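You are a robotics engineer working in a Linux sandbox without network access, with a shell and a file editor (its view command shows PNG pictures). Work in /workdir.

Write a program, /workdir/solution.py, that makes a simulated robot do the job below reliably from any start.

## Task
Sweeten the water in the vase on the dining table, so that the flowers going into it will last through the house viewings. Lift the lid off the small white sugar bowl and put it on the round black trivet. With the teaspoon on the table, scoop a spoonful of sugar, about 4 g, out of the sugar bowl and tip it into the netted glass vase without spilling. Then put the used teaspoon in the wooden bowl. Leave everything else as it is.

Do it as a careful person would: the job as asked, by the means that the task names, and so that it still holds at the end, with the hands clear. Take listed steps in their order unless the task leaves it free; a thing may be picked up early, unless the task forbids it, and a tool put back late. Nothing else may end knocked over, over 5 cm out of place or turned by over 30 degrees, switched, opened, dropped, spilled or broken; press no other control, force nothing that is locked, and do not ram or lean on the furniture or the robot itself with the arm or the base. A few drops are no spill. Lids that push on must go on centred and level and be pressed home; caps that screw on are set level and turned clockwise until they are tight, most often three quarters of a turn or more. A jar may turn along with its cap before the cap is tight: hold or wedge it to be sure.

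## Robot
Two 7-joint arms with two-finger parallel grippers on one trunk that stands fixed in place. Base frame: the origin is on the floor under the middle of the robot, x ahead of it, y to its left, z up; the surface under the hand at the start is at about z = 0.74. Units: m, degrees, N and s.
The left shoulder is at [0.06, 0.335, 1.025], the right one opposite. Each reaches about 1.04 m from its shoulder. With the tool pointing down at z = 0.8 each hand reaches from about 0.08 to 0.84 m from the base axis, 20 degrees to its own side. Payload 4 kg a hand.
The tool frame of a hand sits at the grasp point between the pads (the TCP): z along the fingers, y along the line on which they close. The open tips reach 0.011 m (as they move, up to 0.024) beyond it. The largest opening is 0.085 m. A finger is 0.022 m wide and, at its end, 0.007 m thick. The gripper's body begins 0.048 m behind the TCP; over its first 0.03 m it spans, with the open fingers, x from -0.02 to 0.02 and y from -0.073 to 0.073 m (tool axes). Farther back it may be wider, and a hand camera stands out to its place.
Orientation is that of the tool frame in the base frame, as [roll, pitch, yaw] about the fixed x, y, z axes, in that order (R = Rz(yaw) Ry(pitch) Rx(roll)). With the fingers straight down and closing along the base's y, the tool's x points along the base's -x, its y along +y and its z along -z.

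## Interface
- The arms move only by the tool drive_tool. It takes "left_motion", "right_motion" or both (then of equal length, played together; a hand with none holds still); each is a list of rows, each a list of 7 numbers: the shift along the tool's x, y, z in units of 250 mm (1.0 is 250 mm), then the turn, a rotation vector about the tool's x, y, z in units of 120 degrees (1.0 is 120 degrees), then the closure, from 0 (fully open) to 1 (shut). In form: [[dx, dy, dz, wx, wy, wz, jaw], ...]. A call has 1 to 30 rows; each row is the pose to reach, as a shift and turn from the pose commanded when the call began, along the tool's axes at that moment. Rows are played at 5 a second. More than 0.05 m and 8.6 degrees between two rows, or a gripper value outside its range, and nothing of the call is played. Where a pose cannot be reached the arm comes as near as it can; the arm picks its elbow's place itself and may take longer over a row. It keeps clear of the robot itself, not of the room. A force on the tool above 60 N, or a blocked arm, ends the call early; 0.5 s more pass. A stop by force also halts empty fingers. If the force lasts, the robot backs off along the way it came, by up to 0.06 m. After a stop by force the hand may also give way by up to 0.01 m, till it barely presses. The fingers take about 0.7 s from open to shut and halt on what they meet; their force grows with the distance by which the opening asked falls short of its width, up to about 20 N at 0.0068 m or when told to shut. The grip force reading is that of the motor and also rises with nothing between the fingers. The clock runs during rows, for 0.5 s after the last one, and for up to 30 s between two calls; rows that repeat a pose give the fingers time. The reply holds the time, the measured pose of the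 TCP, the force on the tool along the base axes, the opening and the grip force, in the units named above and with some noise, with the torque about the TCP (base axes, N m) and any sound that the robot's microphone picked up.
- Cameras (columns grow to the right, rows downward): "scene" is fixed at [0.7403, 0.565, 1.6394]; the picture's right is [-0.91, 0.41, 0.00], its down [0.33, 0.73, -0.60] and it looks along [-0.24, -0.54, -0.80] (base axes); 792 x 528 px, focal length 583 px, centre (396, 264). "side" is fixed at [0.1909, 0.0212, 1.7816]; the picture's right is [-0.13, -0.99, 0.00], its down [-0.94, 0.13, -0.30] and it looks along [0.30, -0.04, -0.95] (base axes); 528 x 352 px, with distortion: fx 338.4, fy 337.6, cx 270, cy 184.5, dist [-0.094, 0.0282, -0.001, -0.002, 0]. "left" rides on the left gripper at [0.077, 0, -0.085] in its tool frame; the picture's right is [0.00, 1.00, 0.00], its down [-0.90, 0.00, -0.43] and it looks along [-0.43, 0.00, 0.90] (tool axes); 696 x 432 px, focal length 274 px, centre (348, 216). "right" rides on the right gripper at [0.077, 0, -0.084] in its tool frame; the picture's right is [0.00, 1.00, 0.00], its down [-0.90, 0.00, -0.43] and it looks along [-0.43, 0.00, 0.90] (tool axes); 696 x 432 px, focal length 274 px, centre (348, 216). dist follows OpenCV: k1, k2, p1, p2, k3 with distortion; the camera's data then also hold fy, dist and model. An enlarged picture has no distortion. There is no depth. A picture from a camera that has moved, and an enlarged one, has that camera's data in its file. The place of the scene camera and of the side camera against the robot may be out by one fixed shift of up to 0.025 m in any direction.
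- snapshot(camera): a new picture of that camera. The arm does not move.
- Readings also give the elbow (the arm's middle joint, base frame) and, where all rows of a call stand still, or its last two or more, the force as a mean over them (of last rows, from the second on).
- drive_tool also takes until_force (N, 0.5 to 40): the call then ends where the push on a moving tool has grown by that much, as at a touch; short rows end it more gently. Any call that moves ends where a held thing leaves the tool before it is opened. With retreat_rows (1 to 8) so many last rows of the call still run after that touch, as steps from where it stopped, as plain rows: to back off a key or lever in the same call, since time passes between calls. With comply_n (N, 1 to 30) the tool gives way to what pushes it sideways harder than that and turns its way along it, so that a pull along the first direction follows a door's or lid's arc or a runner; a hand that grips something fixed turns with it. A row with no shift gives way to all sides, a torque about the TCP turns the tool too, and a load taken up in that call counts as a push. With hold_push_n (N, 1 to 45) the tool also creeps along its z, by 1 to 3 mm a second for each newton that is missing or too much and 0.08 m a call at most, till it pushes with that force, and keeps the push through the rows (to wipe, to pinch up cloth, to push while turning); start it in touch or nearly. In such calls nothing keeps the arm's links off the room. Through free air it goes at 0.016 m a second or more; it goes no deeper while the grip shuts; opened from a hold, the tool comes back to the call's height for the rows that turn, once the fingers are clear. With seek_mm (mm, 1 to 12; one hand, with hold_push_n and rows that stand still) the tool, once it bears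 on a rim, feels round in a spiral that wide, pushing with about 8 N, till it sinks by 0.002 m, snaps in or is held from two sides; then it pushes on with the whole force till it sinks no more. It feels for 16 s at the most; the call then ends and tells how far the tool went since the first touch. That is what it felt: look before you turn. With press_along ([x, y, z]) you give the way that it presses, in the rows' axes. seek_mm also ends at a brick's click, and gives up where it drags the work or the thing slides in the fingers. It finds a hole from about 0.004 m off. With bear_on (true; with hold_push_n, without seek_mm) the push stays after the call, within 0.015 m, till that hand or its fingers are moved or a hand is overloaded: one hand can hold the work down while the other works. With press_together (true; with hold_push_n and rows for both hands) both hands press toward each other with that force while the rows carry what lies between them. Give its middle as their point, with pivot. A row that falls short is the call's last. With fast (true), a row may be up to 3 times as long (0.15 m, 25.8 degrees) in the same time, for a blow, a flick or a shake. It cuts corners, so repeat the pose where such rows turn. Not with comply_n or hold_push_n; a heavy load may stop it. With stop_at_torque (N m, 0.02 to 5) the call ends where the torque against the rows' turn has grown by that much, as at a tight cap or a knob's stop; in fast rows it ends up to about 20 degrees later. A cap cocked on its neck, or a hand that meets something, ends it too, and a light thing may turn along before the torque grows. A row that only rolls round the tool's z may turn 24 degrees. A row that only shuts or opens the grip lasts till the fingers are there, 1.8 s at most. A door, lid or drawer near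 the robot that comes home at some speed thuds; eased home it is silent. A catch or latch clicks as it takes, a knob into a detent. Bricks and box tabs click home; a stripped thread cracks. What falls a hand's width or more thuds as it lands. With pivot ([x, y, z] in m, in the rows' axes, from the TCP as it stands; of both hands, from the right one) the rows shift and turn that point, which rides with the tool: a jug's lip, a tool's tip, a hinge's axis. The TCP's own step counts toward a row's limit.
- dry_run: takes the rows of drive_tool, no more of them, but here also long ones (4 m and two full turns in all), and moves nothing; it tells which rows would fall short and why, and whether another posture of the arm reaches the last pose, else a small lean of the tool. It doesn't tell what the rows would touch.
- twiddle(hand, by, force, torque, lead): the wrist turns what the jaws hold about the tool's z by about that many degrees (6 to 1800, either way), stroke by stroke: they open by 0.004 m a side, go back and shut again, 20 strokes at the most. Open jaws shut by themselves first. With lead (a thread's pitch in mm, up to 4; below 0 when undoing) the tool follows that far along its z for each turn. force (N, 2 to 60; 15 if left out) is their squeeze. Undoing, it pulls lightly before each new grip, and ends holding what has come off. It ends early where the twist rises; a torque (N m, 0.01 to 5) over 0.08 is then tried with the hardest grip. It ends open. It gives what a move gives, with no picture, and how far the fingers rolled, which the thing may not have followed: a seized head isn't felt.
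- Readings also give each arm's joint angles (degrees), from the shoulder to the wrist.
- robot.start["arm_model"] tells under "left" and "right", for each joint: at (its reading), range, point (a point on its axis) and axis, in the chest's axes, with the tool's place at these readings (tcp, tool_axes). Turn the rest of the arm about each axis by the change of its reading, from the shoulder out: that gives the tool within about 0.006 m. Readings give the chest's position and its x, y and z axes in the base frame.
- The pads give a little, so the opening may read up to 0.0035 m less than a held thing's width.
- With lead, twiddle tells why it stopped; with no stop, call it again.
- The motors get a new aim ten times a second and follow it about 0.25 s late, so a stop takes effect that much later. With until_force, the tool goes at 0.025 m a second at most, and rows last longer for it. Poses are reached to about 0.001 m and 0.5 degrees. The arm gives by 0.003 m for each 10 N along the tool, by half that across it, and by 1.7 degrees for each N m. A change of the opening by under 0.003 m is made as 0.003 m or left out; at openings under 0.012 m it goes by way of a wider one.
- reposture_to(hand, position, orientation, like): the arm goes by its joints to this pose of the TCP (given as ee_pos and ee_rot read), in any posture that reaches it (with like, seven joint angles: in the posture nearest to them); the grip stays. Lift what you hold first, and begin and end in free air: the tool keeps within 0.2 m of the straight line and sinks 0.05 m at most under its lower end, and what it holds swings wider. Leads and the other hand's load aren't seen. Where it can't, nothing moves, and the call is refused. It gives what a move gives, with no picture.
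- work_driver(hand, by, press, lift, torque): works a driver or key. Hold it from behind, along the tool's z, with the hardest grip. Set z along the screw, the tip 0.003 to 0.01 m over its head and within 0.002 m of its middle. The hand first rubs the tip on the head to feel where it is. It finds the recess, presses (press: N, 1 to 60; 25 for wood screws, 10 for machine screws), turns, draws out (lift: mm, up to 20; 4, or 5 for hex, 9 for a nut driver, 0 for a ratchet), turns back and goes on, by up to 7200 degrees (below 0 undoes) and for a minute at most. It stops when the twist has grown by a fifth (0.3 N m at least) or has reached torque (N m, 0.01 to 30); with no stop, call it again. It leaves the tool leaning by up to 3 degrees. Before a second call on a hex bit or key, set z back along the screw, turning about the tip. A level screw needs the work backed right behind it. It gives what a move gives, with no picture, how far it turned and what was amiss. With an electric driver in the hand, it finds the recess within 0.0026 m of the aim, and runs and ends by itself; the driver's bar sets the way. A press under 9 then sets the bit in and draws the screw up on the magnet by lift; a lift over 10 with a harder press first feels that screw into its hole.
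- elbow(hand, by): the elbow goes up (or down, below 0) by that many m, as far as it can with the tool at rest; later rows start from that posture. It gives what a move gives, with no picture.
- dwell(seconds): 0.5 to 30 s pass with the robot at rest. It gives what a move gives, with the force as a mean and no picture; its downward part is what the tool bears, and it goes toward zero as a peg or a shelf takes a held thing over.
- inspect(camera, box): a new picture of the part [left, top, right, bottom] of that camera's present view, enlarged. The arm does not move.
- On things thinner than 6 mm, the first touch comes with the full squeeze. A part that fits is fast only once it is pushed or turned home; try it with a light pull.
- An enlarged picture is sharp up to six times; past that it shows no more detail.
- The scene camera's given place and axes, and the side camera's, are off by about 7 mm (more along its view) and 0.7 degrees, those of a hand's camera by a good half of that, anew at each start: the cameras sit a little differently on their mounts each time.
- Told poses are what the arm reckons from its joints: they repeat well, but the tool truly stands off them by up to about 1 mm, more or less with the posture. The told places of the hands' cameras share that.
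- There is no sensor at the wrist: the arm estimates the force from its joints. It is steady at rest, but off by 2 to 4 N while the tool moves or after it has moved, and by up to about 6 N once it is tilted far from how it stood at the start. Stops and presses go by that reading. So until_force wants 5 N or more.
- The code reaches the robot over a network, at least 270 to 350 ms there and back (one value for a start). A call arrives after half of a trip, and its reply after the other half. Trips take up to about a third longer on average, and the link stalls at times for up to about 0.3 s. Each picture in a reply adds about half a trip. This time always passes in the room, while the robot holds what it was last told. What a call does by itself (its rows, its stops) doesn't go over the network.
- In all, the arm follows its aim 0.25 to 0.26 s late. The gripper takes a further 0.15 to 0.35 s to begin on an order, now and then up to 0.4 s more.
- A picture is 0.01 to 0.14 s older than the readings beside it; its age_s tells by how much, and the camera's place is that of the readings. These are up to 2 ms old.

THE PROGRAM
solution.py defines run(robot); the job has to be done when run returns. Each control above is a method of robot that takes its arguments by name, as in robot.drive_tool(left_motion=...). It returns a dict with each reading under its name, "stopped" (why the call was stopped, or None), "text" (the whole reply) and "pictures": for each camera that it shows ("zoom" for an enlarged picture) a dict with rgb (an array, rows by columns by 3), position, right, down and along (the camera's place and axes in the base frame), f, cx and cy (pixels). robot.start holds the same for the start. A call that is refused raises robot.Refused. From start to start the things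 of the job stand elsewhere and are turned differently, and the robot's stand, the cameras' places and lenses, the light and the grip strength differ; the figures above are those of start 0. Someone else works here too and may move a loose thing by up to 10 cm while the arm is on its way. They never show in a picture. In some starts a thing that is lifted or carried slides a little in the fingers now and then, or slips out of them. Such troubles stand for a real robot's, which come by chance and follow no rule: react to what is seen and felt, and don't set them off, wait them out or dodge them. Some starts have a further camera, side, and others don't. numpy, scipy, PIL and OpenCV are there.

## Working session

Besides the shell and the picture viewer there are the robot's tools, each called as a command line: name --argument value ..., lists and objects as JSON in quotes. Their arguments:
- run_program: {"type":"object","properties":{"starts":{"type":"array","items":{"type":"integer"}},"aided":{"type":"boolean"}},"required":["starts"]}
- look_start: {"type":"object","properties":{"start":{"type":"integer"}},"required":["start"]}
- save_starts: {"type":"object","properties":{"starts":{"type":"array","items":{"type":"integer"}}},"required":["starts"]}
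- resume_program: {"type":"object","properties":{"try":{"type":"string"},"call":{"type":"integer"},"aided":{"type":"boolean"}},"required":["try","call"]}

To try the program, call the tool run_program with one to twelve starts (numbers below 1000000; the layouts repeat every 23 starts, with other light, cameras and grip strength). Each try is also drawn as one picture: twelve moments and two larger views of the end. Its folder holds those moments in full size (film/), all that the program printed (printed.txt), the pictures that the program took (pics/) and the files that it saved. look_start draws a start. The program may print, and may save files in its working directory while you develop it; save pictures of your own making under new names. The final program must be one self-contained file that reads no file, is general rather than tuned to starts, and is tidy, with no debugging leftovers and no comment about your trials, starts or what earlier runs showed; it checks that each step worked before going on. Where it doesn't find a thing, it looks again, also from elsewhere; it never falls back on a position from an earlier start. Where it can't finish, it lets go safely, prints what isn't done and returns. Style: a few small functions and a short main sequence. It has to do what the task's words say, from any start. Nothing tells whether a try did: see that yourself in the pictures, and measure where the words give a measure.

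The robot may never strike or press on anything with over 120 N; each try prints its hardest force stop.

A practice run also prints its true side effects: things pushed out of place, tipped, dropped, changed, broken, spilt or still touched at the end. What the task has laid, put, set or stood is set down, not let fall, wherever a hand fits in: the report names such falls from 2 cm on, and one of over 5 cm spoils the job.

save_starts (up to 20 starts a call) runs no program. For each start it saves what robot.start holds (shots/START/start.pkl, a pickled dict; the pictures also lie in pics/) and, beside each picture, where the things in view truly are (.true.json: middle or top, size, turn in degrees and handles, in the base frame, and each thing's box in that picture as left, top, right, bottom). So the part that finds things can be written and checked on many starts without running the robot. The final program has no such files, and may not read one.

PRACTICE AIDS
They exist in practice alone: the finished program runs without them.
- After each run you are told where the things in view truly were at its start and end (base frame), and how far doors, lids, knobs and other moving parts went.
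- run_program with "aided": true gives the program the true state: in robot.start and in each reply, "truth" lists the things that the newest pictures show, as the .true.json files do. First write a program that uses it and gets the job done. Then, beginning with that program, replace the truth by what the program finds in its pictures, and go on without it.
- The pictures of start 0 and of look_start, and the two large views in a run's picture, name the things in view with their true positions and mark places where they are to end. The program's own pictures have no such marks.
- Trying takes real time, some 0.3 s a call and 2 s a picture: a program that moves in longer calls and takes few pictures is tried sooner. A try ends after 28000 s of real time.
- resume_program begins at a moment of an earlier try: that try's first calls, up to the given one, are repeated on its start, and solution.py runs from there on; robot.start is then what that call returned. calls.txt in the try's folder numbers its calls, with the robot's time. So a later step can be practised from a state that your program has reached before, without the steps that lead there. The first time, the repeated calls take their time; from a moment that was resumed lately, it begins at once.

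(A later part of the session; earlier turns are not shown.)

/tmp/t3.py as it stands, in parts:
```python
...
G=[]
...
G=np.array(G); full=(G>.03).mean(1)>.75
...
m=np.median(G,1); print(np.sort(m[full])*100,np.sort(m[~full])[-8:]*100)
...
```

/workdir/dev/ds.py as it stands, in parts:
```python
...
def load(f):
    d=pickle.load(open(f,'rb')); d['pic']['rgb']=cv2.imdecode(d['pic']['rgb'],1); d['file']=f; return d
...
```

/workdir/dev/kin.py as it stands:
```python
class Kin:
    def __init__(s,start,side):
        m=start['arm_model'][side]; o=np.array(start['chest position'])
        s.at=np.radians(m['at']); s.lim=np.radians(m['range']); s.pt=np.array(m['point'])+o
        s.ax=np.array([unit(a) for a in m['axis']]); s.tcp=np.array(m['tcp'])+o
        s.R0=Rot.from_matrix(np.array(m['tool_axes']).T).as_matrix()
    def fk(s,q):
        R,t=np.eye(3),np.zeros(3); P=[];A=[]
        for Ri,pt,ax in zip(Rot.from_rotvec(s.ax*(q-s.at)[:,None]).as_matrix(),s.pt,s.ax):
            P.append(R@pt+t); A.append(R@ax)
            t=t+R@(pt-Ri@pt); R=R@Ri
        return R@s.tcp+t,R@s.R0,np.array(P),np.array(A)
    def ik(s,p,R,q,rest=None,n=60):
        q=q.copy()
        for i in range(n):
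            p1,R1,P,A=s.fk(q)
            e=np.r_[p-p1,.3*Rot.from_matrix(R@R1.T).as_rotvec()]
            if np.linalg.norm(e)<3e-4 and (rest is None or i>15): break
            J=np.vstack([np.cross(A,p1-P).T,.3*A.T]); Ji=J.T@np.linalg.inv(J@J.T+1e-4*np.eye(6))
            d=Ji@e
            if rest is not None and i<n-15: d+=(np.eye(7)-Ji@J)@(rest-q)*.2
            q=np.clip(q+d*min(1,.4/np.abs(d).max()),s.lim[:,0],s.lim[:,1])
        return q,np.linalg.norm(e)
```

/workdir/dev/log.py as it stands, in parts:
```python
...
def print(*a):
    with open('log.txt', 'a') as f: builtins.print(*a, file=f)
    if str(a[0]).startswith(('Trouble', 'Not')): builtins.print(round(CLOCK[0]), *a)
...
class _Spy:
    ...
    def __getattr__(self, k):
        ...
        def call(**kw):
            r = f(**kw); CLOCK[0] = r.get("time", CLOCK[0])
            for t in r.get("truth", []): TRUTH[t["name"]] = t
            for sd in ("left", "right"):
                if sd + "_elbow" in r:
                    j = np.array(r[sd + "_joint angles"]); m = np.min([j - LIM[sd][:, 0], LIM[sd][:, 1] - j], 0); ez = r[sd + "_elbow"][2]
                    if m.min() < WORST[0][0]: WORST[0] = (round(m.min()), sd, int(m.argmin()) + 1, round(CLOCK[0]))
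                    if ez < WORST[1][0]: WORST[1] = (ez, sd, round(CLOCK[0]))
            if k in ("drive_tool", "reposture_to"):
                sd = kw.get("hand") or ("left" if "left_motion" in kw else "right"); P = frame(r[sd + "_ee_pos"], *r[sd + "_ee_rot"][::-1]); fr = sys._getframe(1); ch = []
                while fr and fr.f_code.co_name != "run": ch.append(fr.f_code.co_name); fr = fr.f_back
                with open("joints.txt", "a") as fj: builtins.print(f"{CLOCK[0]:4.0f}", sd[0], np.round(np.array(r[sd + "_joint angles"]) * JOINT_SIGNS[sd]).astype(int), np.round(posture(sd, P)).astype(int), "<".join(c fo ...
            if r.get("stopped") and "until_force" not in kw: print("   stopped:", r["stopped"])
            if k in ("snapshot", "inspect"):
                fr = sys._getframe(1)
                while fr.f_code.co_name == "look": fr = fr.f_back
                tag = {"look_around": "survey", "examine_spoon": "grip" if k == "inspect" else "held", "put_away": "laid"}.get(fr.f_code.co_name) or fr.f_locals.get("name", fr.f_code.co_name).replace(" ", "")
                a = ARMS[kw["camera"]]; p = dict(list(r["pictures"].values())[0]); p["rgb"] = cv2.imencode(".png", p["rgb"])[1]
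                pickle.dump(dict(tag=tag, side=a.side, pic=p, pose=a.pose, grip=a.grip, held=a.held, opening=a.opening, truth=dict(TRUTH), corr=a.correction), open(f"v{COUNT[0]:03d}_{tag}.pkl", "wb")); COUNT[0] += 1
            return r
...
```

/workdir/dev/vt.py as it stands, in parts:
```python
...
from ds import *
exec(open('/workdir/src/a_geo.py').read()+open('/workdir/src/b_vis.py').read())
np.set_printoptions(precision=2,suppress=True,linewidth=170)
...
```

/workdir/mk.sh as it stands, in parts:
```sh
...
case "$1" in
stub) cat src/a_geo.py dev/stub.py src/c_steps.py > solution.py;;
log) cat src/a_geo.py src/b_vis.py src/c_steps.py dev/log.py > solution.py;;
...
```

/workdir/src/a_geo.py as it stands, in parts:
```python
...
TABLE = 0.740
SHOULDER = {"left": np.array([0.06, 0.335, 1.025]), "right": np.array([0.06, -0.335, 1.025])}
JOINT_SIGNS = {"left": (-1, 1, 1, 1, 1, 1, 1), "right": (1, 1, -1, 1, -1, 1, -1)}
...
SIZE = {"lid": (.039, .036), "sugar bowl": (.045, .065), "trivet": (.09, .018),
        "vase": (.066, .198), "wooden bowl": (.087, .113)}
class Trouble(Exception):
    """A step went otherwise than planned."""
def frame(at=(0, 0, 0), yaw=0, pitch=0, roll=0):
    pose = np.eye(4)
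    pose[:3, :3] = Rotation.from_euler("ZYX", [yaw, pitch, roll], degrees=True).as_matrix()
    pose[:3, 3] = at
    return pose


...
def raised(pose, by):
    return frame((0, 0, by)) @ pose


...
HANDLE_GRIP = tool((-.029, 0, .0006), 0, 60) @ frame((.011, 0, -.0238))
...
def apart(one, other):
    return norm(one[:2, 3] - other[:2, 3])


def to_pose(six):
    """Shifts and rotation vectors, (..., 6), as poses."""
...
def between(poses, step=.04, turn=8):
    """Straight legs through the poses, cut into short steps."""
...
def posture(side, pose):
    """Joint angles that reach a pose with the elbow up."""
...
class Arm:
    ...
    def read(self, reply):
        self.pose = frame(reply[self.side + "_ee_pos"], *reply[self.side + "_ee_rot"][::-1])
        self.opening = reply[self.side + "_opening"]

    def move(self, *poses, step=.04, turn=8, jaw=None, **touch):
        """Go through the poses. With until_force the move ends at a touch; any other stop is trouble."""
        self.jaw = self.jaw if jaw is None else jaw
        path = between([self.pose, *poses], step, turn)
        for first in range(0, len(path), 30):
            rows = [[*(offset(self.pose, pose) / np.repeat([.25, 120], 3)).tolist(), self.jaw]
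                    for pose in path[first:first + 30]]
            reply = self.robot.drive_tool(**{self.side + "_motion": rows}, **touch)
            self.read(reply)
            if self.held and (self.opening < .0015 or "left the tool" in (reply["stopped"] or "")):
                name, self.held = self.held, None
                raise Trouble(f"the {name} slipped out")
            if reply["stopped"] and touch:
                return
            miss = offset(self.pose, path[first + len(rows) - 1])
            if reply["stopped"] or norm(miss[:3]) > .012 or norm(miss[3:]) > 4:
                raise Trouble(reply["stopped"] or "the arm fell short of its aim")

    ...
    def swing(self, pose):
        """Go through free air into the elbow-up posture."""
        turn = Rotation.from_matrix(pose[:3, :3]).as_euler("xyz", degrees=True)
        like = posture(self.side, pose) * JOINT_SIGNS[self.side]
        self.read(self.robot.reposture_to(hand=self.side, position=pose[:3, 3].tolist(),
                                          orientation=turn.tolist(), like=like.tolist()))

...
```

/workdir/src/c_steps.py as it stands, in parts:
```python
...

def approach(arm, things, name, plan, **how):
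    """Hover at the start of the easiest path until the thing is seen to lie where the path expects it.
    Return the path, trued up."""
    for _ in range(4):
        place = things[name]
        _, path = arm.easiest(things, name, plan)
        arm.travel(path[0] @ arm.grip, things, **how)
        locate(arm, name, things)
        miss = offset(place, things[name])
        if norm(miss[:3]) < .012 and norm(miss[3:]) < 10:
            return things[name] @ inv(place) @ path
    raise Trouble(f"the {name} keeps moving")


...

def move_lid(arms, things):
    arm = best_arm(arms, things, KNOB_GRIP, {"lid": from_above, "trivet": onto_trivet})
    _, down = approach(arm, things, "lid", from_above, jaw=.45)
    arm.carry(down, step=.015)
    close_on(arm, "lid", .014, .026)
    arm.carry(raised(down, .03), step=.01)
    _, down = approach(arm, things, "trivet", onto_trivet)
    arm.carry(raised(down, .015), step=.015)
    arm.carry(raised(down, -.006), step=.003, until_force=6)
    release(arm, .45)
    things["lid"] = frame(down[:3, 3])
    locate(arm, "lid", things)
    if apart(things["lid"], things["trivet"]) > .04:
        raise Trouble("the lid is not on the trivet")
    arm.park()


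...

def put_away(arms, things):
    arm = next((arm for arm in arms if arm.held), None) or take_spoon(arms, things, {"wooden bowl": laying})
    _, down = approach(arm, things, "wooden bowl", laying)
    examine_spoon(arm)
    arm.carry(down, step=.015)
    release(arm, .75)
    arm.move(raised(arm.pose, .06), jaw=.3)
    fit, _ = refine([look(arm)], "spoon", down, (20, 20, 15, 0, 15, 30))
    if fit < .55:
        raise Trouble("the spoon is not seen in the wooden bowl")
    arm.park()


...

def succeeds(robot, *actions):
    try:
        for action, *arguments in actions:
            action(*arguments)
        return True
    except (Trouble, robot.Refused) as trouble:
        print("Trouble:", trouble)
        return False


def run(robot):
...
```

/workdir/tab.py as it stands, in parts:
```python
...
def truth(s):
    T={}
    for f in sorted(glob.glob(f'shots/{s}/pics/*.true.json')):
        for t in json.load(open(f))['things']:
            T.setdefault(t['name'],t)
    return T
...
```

```bash
cd /workdir && cat tab.py | head -30; cat dev/stub.py; python3 -c "
import pickle,numpy as np
np.set_printoptions(precision=3,suppress=True)
d=pickle.load(open('shots/4/start.pkl','rb')); print(d.keys())
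for k,v in d['arm_model']['left'].items(): print(k,v)"
```

```text
import json,glob,pickle,sys
def truth(s):
    T={}
    for f in sorted(glob.glob(f'shots/{s}/pics/*.true.json')):
        for t in json.load(open(f))['things']:
            T.setdefault(t['name'],t)
    return T
if __name__=='__main__':
  for s in range(40):
    T=truth(s); st=pickle.load(open(f'shots/{s}/start.pkl','rb'))
    o=f'{s:2d} '
    for n,k in [('teaspoon','sp'),('sugar bowl','sb'),('trivet','tr'),('netted glass vase','va'),('wooden bowl','wb')]:
        t=T.get(n)
        o+=f"{k} {t['centre'][0]:.3f},{t['centre'][1]:.3f},{t['foot_top_z'][0]:.3f} y{t['yaw']:.0f} | " if t else k+' none | '
    print(o, 'side' in st['pictures'], [n for n in T if n not in('teaspoon','sugar bowl','trivet','netted glass vase','wooden bowl','sugar bowl lid','checked place mat','salt shaker')])
  for n in ['teaspoon','sugar bowl','sugar bowl lid','trivet','netted glass vase','wooden bowl']:
    print(n,set(tuple(truth(s)[n]['size']) for s in range(40) if n in truth(s)))

# ---- stub vision: truth, pictures logged
import pickle
NAMES = {"lid": "sugar bowl lid", "sugar bowl": "sugar bowl", "trivet": "trivet", "vase": "netted glass vase", "wooden bowl": "wooden bowl", "spoon": "teaspoon"}
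LOG = []; TRUTH = {}
def note(reply):
    for t in reply.get("truth", []): TRUTH[t["name"]] = t
class Camera:
    def __init__(self, arm):
        self.arm = arm; note(arm.robot.start)
        p = arm.robot.start["pictures"][arm.side]; self.lens = p
        m = np.eye(4); m[:3] = np.array([p["right"], p["down"], p["along"], p["position"]]).T
        self.mount = inv(arm.pose) @ m
    def look(self, tag, at=None, radius=None):
        a = self.arm
        if at is None: r = a.robot.snapshot(camera=a.side)
        else:
            x, y, z, _ = inv(a.pose @ self.mount) @ [*at, 1]; f = self.lens["f"]
            u, v, h = self.lens["cx"] + f * x / z, self.lens["cy"] + f * y / z, f * radius / z
            r = a.robot.inspect(camera=a.side, box=[int(max(0, u - 1.6 * h)), int(max(0, v - h)), int(min(696, u + 1.6 * h)), int(min(432, v + h))])
        note(r); p = dict(list(r["pictures"].values())[0]); p["rgb"] = cv2.imencode(".png", p["rgb"])[1]
        pickle.dump(dict(tag=tag, side=a.side, pic=p, pose=a.pose, grip=a.grip, held=a.held, opening=a.opening, truth=dict(TRUTH), seen=[t["name"] for t in r["truth"]]), open(f"v{len(LOG):03d}_{tag}.pkl", "wb")); LOG.append(tag)
def true_place(name):
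    t = TRUTH[NAMES[name]]
    if name == "spoon": return frame([*t["centre"][:2], TABLE], t["yaw"])
    return frame([*t["centre"][:2], t["foot_top_z"][0]])
def survey_things(arms):
    left, right = arms.values()
    middles = [np.clip(arm.pose[1, 3], *(SHOULDER[arm.side][1] + (-.2, .2) * np.ones(2))) for arm in (left, right)]
    for arm, other, y, out in ((right, left, middles[1], -1), (left, right, middles[0], 1)):
        park(other)
        views = [tool((.55, y + .1 * out, 1.13), -80 * out, 27), tool((.66, y, 1.18), 0, 48), tool((.52, y - .06 * out, 1.13), 75 * out, 30)]
        arm.swing(views[0])
        for pose in views:
            arm.move(pose); arm.camera.look("survey")
    park(left)
    return {n: true_place(n) for n in NAMES}
def locate(arm, name, things):
    arm.camera.look(name.replace(" ", "")); things[name] = true_place(name)
def measure_grip(arm):
    s = arm.pose @ inv(arm.grip); arm.camera.look("grip", (s @ [.02, 0, .009, 1])[:3], .05)
    t = TRUTH["teaspoon"]; c = (s @ [0, 0, .007, 1])[:3]; d = np.array(t["centre"]) - c
    print("  grip d", np.round(s[:3, :3].T @ d * 1000, 1), "tilt", t["tilt"], "pitch", round(-np.degrees(np.arcsin(s[2, 0])), 1), "open", arm.opening)
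def measure_fill(arm):
    s = arm.pose @ inv(arm.grip); arm.camera.look("fill", (s @ [.047, 0, .009, 1])[:3], .03)
    return 1
dict_keys(['stopped', 'text', 'time', 'left_ee_pos', 'left_ee_rot', 'left_ft_force', 'left_torque', 'left_opening', 'left_finger_force', 'left_joint angles', 'left_elbow', 'right_ee_pos', 'right_ee_rot', 'right_ft_force', 'right_torque', 'right_opening', 'right_finger_force', 'right_joint angles', 'right_elbow', 'chest position', 'chest axes', 'pictures', 'arm_model'])
at [37.61, 36.11, -13.12, 31.61, 8.37, 112.78, 135.0]
range [[-175.0, 175.0], [-126.0, 126.0], [-175.0, 175.0], [2.0, 145.0], [-175.0, 175.0], [-117.0, 117.0], [-175.0, 175.0]]
point [[0.06, 0.33, -0.1284], [0.0633, 0.3343, 0.0], [0.1654, 0.2637, 0.17], [0.2589, 0.1838, 0.3408], [0.39, 0.0436, 0.4223], [0.4589, -0.0256, 0.4633], [0.4589, -0.0256, 0.2959]]
axis [[0.0, 0.0, -1.0], [0.6102, 0.7922, 0.0], [0.4669, -0.3596, 0.8079], [0.7396, 0.6596, -0.1338], [0.6517, -0.6522, 0.3872], [0.7073, 0.707, 0.0004], [0.0003, 0.0003, -1.0]]
slides [False, False, False, False, False, False, False]
tcp [0.4589, -0.0256, 0.1538]
tool_axes [[-1.0, 0.0002, -0.0003], [0.0002, 1.0, 0.0003], [0.0003, 0.0003, -1.0]]
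```

```bash
cd /workdir && cat > dev/sim.py <<'E'
"""kinematic stand-in: python3 dev/sim.py [-v] [-j jitter] [-i inject] layouts..."""
import sys,pickle,os,warnings; warnings.filterwarnings('ignore'); sys.path.insert(0,'/workdir'); os.chdir('/workdir')
os.environ['OMP_NUM_THREADS']=os.environ['OPENBLAS_NUM_THREADS']='1'
from tab import truth
SRC=os.environ.get('SRC','src')
exec(open(SRC+'/a_geo.py').read()+open(SRC+'/c_steps.py').read())
Rot=Rotation; unit=lambda a:np.array(a)/norm(a)
exec(open('dev/kin.py').read())
np.set_printoptions(linewidth=170,suppress=True,precision=2)
NAMES = {"lid": "sugar bowl lid", "sugar bowl": "sugar bowl", "trivet": "trivet", "vase": "netted glass vase", "wooden bowl": "wooden bowl", "spoon": "teaspoon"}
LAM=float(os.environ.get('LAM',1e-4)); WT=float(os.environ.get('WT',.3))
def ik(k,P,q,n=12):
    q=q.copy()
    for i in range(n):
        p1,R1,Q,A=k.fk(q); e=np.r_[P[:3,3]-p1,WT*Rot.from_matrix(P[:3,:3]@R1.T).as_rotvec()]
        if norm(e)<5e-4: break
        J=np.vstack([np.cross(A,p1-Q).T,WT*A.T]); d=J.T@np.linalg.solve(J@J.T+LAM*np.eye(6),e)
        lock=(q+d<k.lim[:,0])|(q+d>k.lim[:,1])
        if lock.any(): J=J*~lock; d=J.T@np.linalg.solve(J@J.T+LAM*np.eye(6),e)+d*lock
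        q=np.clip(q+d*min(1,.2/np.abs(d).max()),k.lim[:,0],k.lim[:,1])
    return q,norm(e)
class Fake:
    class Refused(Exception): pass
    def __init__(s,n,verbose):
        s.start=pickle.load(open(f'shots/{n}/start.pkl','rb')); s.k={sd:Kin(s.start,sd) for sd in SHOULDER}; s.q={sd:s.k[sd].at.copy() for sd in SHOULDER}
        s.jaw={sd:0 for sd in SHOULDER}; s.v=verbose; s.worst={}; s.swings=0
    def pose(s,sd,q=None):
        p,R,_,_=s.k[sd].fk(s.q[sd] if q is None else q); P=np.eye(4); P[:3,:3]=R; P[:3,3]=p; return P
    def where(s):
        fr=sys._getframe(1); ch=[]
        while fr and fr.f_code.co_name!='run': ch.append(fr.f_code.co_name); fr=fr.f_back
        return [c for c in ch if c not in ('where','reply','track','drive_tool','reposture_to','move','carry','succeeds')]
    def track(s,sd):
        k,q=s.k[sd],s.q[sd]; m=np.degrees(np.minimum(q-k.lim[:,0],k.lim[:,1]-q)); ez=k.fk(q)[2][3,2]
        ch=s.where()
        if not any(c in ch for c in('move_lid','sweeten','put_away','approach')): return
        if m.min()<s.worst.get('m',(999,))[0]: s.worst['m']=(round(m.min()),int(m.argmin())+1,'<'.join(ch[:3]))
        if ez<s.worst.get('e',(9,))[0]: s.worst['e']=(round(float(ez),2),'<'.join(ch[:3]))
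    def reply(s,sd):
        P=s.pose(sd); ch=s.where()
        if s.v and not {'fingers','look_around'}&set(ch): print(sd[0],np.round(np.degrees(s.q[sd])*JOINT_SIGNS[sd]).astype(int),np.round(posture(sd,P)).astype(int),'<'.join(ch))
        return {sd+'_ee_pos':P[:3,3],sd+'_ee_rot':Rot.from_matrix(P[:3,:3]).as_euler('xyz',degrees=True),sd+'_opening':.02 if 'move_lid' in ch else .008,'stopped':None,sd+'_joint angles':np.degrees(s.q[sd]),sd+'_elbow':s.k[sd].fk(s.q[sd])[2][3]}
    def play(s,kw,real):
        sd='left' if 'left_motion' in kw else 'right'; P=s.pose(sd); q=s.q[sd]; worst=0
        for pose in between([P]+[P@to_pose(np.array(r[:6])*np.repeat([.25,120],3)) for r in kw[sd+'_motion']],.03,5):
            q,e=ik(s.k[sd],pose,q); worst=max(worst,e)
            if real: s.q[sd]=q; s.track(sd)
        return sd,worst
    def drive_tool(s,**kw):
        sd,e=s.play(kw,True); s.worst['err']=max(s.worst.get('err',0),round(e*1000)); return s.reply(sd)
    def dry_run(s,**kw):
        sd,e=s.play(kw,False); return {'text':'every row is in reach' if e<.003 else sd+' hand would fall short'}
    def reposture_to(s,hand,position,orientation,like):
        k=s.k[hand]; P=frame(position,*orientation[::-1]); like=np.radians(like); s.swings+=1
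        a=np.radians(posture(hand,P)); b=a.copy(); b[5]*=-1; b[[4,6]]=(b[[4,6]]+2*np.pi)%(2*np.pi)-np.pi
        c=[ik(k,P,np.clip(x,k.lim[:,0],k.lim[:,1]),40) for x in (a*JOINT_SIGNS[hand],b*JOINT_SIGNS[hand],like)]; c=[q for q,e in c if e<2e-3]
        if not c: raise s.Refused('no posture')
        s.q[hand]=min(c,key=lambda q:norm(q-like)); s.track(hand); return s.reply(hand)
def simulate(n,verbose=False,jit=0,inject=(),seed=0):
    T=truth(n); rng=np.random.default_rng([n,seed]); G=globals(); inject=list(inject)
    W={k:frame([*T[v]['centre'][:2],TABLE+.058*(k=='lid')],T[v]['yaw']*(k=='spoon')) for k,v in NAMES.items()}
    if jit:
        for _ in range(999):
            V={k:frame(np.r_[rng.uniform(-jit,jit,2)*(1,.999),0])@p@frame(yaw=rng.uniform(-180,180)*(k=='spoon')) for k,p in W.items() if k!='lid'}
            if all(apart(V[a],V[b])>SIZE.get(a,(.07,))[0]+SIZE.get(b,(.07,))[0]+.04 for a in V for b in V if a<b): break
        W={**V,'lid':raised(V['sugar bowl'],.058)}
    def survey(arms,things):
        for k in W: things.setdefault(k,W[k])
    def locate(arm,name,things):
        if name in inject and arm.held: inject.remove(name); raise Trouble('inj')
        arm.robot.loaded=name=='sugar bowl'; arm.robot.looks=0
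    def examine_spoon(arm):
        arm.robot.looks+=1; arm.grip=frame((rng.uniform(-.003,.003),0,0),0,rng.uniform(-4,2))@HANDLE_GRIP if jit else HANDLE_GRIP
        if arm.robot.loaded and arm.robot.looks==2 and 'short' in inject: inject.remove('short'); return .5
        return 1 if arm.robot.loaded or arm.robot.looks==1 else 0
    tr=[]
    G.update(survey=survey,locate=locate,examine_spoon=examine_spoon,lies_upturned=lambda *a:False,refine=lambda *a:(1,None),look=lambda a:None,print=lambda *a:(tr.append(' '.join(map(str,a))) if str(a[0]).startswith(('Trouble','Not')) else __builtins__.print(*a) if hasattr(__builtins__,'print') else __builtins__['print'](*a)))
    r=Fake(n,verbose); run(r); return r.worst,[t for t in tr if 'inj' not in t and 'came up' not in t],r.swings
def job(a): return a,simulate(*a)
if __name__=='__main__':
    import argparse,multiprocessing as mp
    ap=argparse.ArgumentParser(); ap.add_argument('-v',action='store_true'); ap.add_argument('-j',type=float,default=0); ap.add_argument('-i',default=''); ap.add_argument('-n',type=int,default=1); ap.add_argument('-s',type=int,default=0); ap.add_argument('-a',action='store_true'); ap.add_argument('L',type=int,nargs='*'); A=ap.parse_args()
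    jobs=[(n,A.v,A.j,A.i.split(',') if A.i else (),sd) for sd in range(A.s,A.s+A.n) for n in A.L or range(23)]; M=[];bad=0
    with mp.Pool(1 if A.v else 2) as p:
        for a,(w,tr,sw) in p.imap(job,jobs):
            M.append((w['m'][0],w['e'][0])); bad+=bool(tr)
            if A.a or A.v or tr or w['m'][0]<8 or w['e'][0]<1.05 or w['err']>4: sys.stdout.write(f'{a[0]}/{a[4]} {w} {tr[:2]} {len(tr)} {tr[-1][:8] if tr else ""}\n'); sys.stdout.flush()
    M=np.array(M); sys.stdout.write(f'n {len(M)} troubled {bad} margin pct {np.percentile(M[:,0],[0,10,50])} elbow {np.percentile(M[:,1],[0,10,50])}\n')
E
time python3 dev/sim.py -v 6 | grep -E "sweeten|put_away" | grep -v turn_spoon | tail -22;  python3 dev/sim.py -v 20 | grep -E "sweeten|put_away" | tail -16
```

```text
l [ -78   59    5   93  113   41 -153] [-75  60   0  92 -67 -44  30] travel<approach<take_spoon<sweeten
l [ -80   59    5   97  114   43 -156] [-77  59   0  96 -66 -46  27] take_spoon<sweeten
l [ -80   63    4   96  116   45 -160] [-77  63   0  94 -64 -48  23] take_spoon<sweeten
l [ -80   64    4   95  117   45 -161] [-77  64   0  94 -63 -48  22] take_spoon<sweeten
l [ -80   63    4   96  116   45 -159] [-77  63   0  95 -64 -47  23] take_spoon<sweeten
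l [ -78   63    5   92  116   42 -157] [-75  64   0  91 -64 -45  27] take_spoon<sweeten
l [ -78   65    5   91  116   43 -158] [-75  65   0  90 -63 -46  26] take_spoon<sweeten
l [ -78   61    5   93  114   41 -155] [-75  61   0  92 -66 -45  29] take_spoon<sweeten
l [ -22   38    7   89  145  -22 -136] [-19  39   0  89 -24  20  35] travel<approach<scoop<sweeten
l [ -30   42   19   76  154  -46 -149] [-20  42   0  75  -6  44  17] scoop<sweeten
l [  20   66  -51  117  172   42 -124] [-14  51   0 118  22 -48  -5] scoop<sweeten
l [ 32 104 -95 121 155  64 -62] [-13  49   0 122  22 -56  -4] scoop<sweeten
l [ 32 104 -95 121 155  64 -62] [-13  49   0 122  22 -56  -4] scoop<sweeten
l [  19   88 -102   97  143   69  -65] [-19  40   0  98   0 -23   0] travel<approach<pour<sweeten
l [ -6  70 -65  78 138  83   4] [-35  52   0  79 106  48 -19] pour<sweeten
l [  19   88 -102   97  144   69  -65] [-19  40   0  98   0 -23   0] pour<sweeten
l [  -2   71 -109  106   86   93  -65] [-46  19   0 107   0  32   0] travel<approach<put_away
l [ -2  81 -99 114  99  87 -71] [-46  31   0 115   0  12   0] put_away
l [  -2   77 -104  111   93   90  -68] [-46  25   0 112   0  21   0] release<put_away
l [  -2   71 -109  106   86   93  -65] [-46  19   0 107   0  32   0] put_away
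l [  -3   63 -116   95   78   99  -58] [-46  13   0  95   0  50   0] park<put_away
l [ 22 -17   1  90 -11  79  23] [ 22 -17   0  90 -11  79  22] swing<park<put_away
l [ -55   64    5   94   80   57 -154] [-52  64   0  93 -98 -60  26] take_spoon<sweeten
l [ -55   60    4   95   79   57 -151] [-52  61   0  94 -99 -61  29] take_spoon<sweeten
l [  60   39  -44  103  175  -26 -120] [ 30  31   0 105 -53  38 100] travel<approach<scoop<sweeten
l [  40   33  -23   96  175  -40 -125] [ 25  31   0  97 -24  43  70] scoop<sweeten
l [ 86  74 -61 116 153  -3 -64] [ 47  50   0 118  83 -57 -13] scoop<sweeten
l [ 91  76 -66 117 153  -6 -63] [ 50  49   0 119  85 -63 -13] scoop<sweeten
l [ 91  76 -66 117 153  -6 -63] [ 50  49   0 119  85 -63 -13] scoop<sweeten
l [ 35  65 -62  77 130  35 -86] [  6  48   0  78   0 -12   0] travel<approach<pour<sweeten
l [  4  66 -33  54 116  58   5] [-8 62  0 55 94 43  0] pour<sweeten
l [ 35  64 -61  77 129  34 -87] [  6  48   0  78   0 -12   0] pour<sweeten
l [  71   65 -104  108   45   80   52] [ 23  17   0 110 -22  64 127] travel<approach<put_away
l [ 69  74 -92 117  58  70  49] [ 23  29   0 119 -28  46 138] put_away
l [ 70  70 -98 114  51  74  50] [ 23  23   0 116 -25  54 132] release<put_away
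l [  71   65 -104  109   45   80   52] [ 23  17   0 111 -22  64 127] put_away
l [  71   57 -111   97   36   91   53] [ 23  10   0  99 -20  81 120] park<put_away
l [ 22 -17   1  90 -11  79  23] [ 22 -17   0  90 -11  79  22] swing<park<put_away
real	0m1.306s
user	0m1.093s
sys	0m0.114s
```

```bash
cd /workdir; cp -r src dev/src_v1; time python3 dev/sim.py; python3 dev/sim.py -j .04 -n 4 | tail -1;  python3 dev/sim.py -j .04 -n 4 | grep Trouble | cut -c1-220
```

```text
0/0 {'err': 0, 'm': (0, 7, 'play<take_spoon<sweeten'), 'e': (0.92, 'play<scoop<sweeten')} [] 0 
1/0 {'err': 601, 'm': (0, 7, 'play<take_spoon<sweeten'), 'e': (1.17, 'play<scoop<sweeten')} [] 0 
2/0 {'err': 0, 'm': (0, 7, 'play<take_spoon<sweeten'), 'e': (1.0, 'play<put_away')} [] 0 
3/0 {'err': 0, 'm': (0, 5, 'play<pour<sweeten'), 'e': (1.16, 'play<pour<sweeten')} [] 0 
4/0 {'err': 0, 'm': (2, 6, 'play<park<turn_spoon'), 'e': (0.93, 'play<scoop<sweeten')} [] 0 
5/0 {'err': 0, 'm': (8, 7, 'play<pour<sweeten'), 'e': (1.01, 'play<scoop<sweeten')} [] 0 
6/0 {'err': 0, 'm': (0, 5, 'play<scoop<sweeten'), 'e': (0.83, 'play<scoop<sweeten')} [] 0 
7/0 {'err': 0, 'm': (0, 7, 'play<take_spoon<sweeten'), 'e': (1.03, 'play<scoop<sweeten')} [] 0 
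9/0 {'err': 3, 'm': (0, 7, 'play<take_spoon<sweeten'), 'e': (1.16, 'play<scoop<sweeten')} [] 0 
12/0 {'err': 0, 'm': (0, 7, 'play<take_spoon<sweeten'), 'e': (1.15, 'play<pour<sweeten')} [] 0 
13/0 {'err': 192, 'm': (0, 1, 'play<travel<approach'), 'e': (0.91, 'play<scoop<sweeten')} ['Trouble: the arm fell short of its aim', 'Trouble: the arm fell short of its aim'] 10 Not done
14/0 {'err': 141, 'm': (0, 5, 'play<pour<sweeten'), 'e': (0.98, 'play<travel<approach')} ['Trouble: the arm fell short of its aim', 'Trouble: the arm fell short of its aim'] 10 Not done
15/0 {'err': 0, 'm': (11, 6, 'play<park<turn_spoon'), 'e': (1.02, 'play<scoop<sweeten')} [] 0 
16/0 {'err': 80, 'm': (0, 7, 'play<travel<approach'), 'e': (0.89, 'play<put_away')} [] 0 
17/0 {'err': 0, 'm': (11, 6, 'play<park<turn_spoon'), 'e': (0.96, 'play<scoop<sweeten')} [] 0 
20/0 {'err': 0, 'm': (0, 5, 'play<travel<approach'), 'e': (1.01, 'play<scoop<sweeten')} [] 0 
21/0 {'err': 0, 'm': (0, 5, 'play<travel<approach'), 'e': (1.08, 'play<take_spoon<sweeten')} [] 0 
22/0 {'err': 3, 'm': (0, 7, 'play<travel<approach'), 'e': (1.02, 'play<fingers<release')} [] 0 
n 23 troubled 2 margin pct [0. 0. 0.] elbow [0.83 0.91 1.02]
n 92 troubled 23 margin pct [0. 0. 0.] elbow [0.77 0.91 1.11]
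9/0 {'err': 147, 'm': (0, 5, 'play<travel<approach'), 'e': (0.99, 'play<travel<approach')} ['Trouble: the arm fell short of its aim', 'Trouble: the arm fell short of its aim'] 10 Not done
14/0 {'err': 144, 'm': (0, 7, 'play<travel<approach'), 'e': (0.94, 'play<scoop<sweeten')} ['Trouble: the arm fell short of its aim', 'Trouble: the arm fell short of its aim'] 10 Not done
21/0 {'err': 0, 'm': (33, 4, 'play<release<move_lid'), 'e': (1.31, 'play<fingers<close_on')} ['Trouble: no posture', 'Trouble: no posture'] 9 Not done
0/1 {'err': 0, 'm': (32, 4, 'play<move_lid'), 'e': (1.33, 'play<move_lid')} ['Trouble: no posture', 'Trouble: no posture'] 9 Not done
1/1 {'err': 41, 'm': (0, 7, 'play<take_spoon<sweeten'), 'e': (1.11, 'play<scoop<sweeten')} ['Trouble: the arm fell short of its aim', 'Trouble: the arm fell short of its aim'] 9 Not done
5/1 {'err': 165, 'm': (0, 7, 'play<take_spoon<sweeten'), 'e': (0.88, 'play<scoop<sweeten')} ['Trouble: the arm fell short of its aim', 'Trouble: the arm fell short of its aim'] 10 Not done
10/1 {'err': 0, 'm': (38, 6, 'play<travel<approach'), 'e': (1.31, 'play<fingers<close_on')} ['Trouble: no posture', 'Trouble: no posture'] 9 Not done
19/1 {'err': 59, 'm': (0, 5, 'play<travel<approach'), 'e': (1.13, 'play<scoop<sweeten')} ['Trouble: the arm fell short of its aim'] 1 Trouble:
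22/1 {'err': 60, 'm': (0, 7, 'play<take_spoon<sweeten'), 'e': (1.09, 'play<scoop<sweeten')} ['Trouble: the arm fell short of its aim'] 1 Trouble:
1/2 {'err': 79, 'm': (0, 7, 'play<travel<approach'), 'e': (1.14, 'play<scoop<sweeten')} ['Trouble: the arm fell short of its aim', 'Trouble: the arm fell short of its aim'] 9 Not done
4/2 {'err': 0, 'm': (35, 4, 'play<move_lid'), 'e': (1.3, 'play<fingers<release')} ['Trouble: no posture', 'Trouble: no posture'] 9 Not done
9/2 {'err': 116, 'm': (0, 7, 'play<scoop<sweeten'), 'e': (1.11, 'play<scoop<sweeten')} ['Trouble: the arm fell short of its aim', 'Trouble: the arm fell short of its aim'] 6 Trouble:
13/2 {'err': 139, 'm': (0, 7, 'play<take_spoon<sweeten'), 'e': (0.94, 'play<scoop<sweeten')} ['Trouble: the arm fell short of its aim', 'Trouble: the arm fell short of its aim'] 10 Not done
14/2 {'err': 225, 'm': (0, 5, 'play<pour<sweeten'), 'e': (0.97, 'play<travel<approach')} ['Trouble: the arm fell short of its aim', 'Trouble: the arm fell short of its aim'] 10 Not done
0/3 {'err': 0, 'm': (37, 4, 'play<release<move_lid'), 'e': (1.31, 'play<fingers<close_on')} ['Trouble: no posture', 'Trouble: no posture'] 9 Not done
2/3 {'err': 0, 'm': (28, 4, 'play<release<move_lid'), 'e': (1.33, 'play<move_lid')} ['Trouble: no posture', 'Trouble: no posture'] 9 Not done
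9/3 {'err': 141, 'm': (0, 7, 'play<scoop<sweeten'), 'e': (0.96, 'play<travel<approach')} ['Trouble: the arm fell short of its aim', 'Trouble: the arm fell short of its aim'] 10 Not done
10/3 {'err': 0, 'm': (38, 6, 'play<travel<approach'), 'e': (1.28, 'play<move_lid')} ['Trouble: no posture', 'Trouble: no posture'] 9 Not done
14/3 {'err': 223, 'm': (0, 7, 'play<travel<approach'), 'e': (0.88, 'play<put_away')} ['Trouble: the arm fell short of its aim', 'Trouble: the arm fell short of its aim'] 10 Not done
15/3 {'err': 0, 'm': (27, 4, 'play<fingers<release'), 'e': (1.33, 'play<fingers<close_on')} ['Trouble: no posture', 'Trouble: no posture'] 9 Not done
16/3 {'err': 282, 'm': (0, 6, 'swing<travel<approach'), 'e': (0.9, 'play<put_away')} ['Trouble: the arm fell short of its aim', 'Trouble: the arm fell short of its aim'] 10 Not done
17/3 {'err': 0, 'm': (26, 4, 'play<move_lid'), 'e': (1.27, 'play<move_lid')} ['Trouble: no posture', 'Trouble: no posture'] 9 Not done
21/3 {'err': 0, 'm': (38, 6, 'play<travel<approach'), 'e': (1.33, 'play<move_lid')} ['Trouble: no posture', 'Trouble: no posture'] 9 Not done
real	0m9.033s
user	0m17.210s
sys	0m0.093s
```

```bash
cd /workdir && python3 -c "
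import scipy,numpy,time,sys; print(scipy.__version__,numpy.__version__,sys.version)
from scipy.spatial.transform import Rotation as R
import numpy as np
try: print(R.from_rotvec(np.zeros((2,7,3))).as_matrix().shape)
except Exception as e: print(e)
v=np.random.rand(2800,3); t=time.time()
for i in range(100): m=R.from_rotvec(v).as_matrix()
print((time.time()-t)*10,'ms'); t=time.time()
for i in range(100): R.from_matrix(m[:400]).as_rotvec()
print((time.time()-t)*10,'ms')
"; cat runs/014_start21/printed.txt | head -5
cat > solution.py <<'E'
def run(robot):
    import scipy, numpy, sys
    print(scipy.__version__, numpy.__version__, sys.version)
E
```

```text
1.16.1 2.3.5 3.13.15 (main, Aug  5 2026, 12:25:43) [GCC 15.3.0]
Expected `rot_vec` to have shape (3,) or (N, 3), got (2, 7, 3)
0.12749671936035156 ms
0.3150749206542969 ms
STOP stopped in row 5 (left hand): the force on the tool changed by as much
STOP stopped in row 7 (right hand): the force on the tool changed by as muc
[ 0.0477 -0.0005  0.1089]
over tip 0.015 0.8185 F [1.2, 0.6, 0.6] dsp [0.2 0.3 0.8] 40 bowl [0.68, 0.0, 0.772] 0
floor tip 0.0019 0.7503 F [-0.2, -1.3, 0.4] dsp [-0.2 -0.2 -0.4] 64 bowl [0.68, 0.0, 0.772] 0
```

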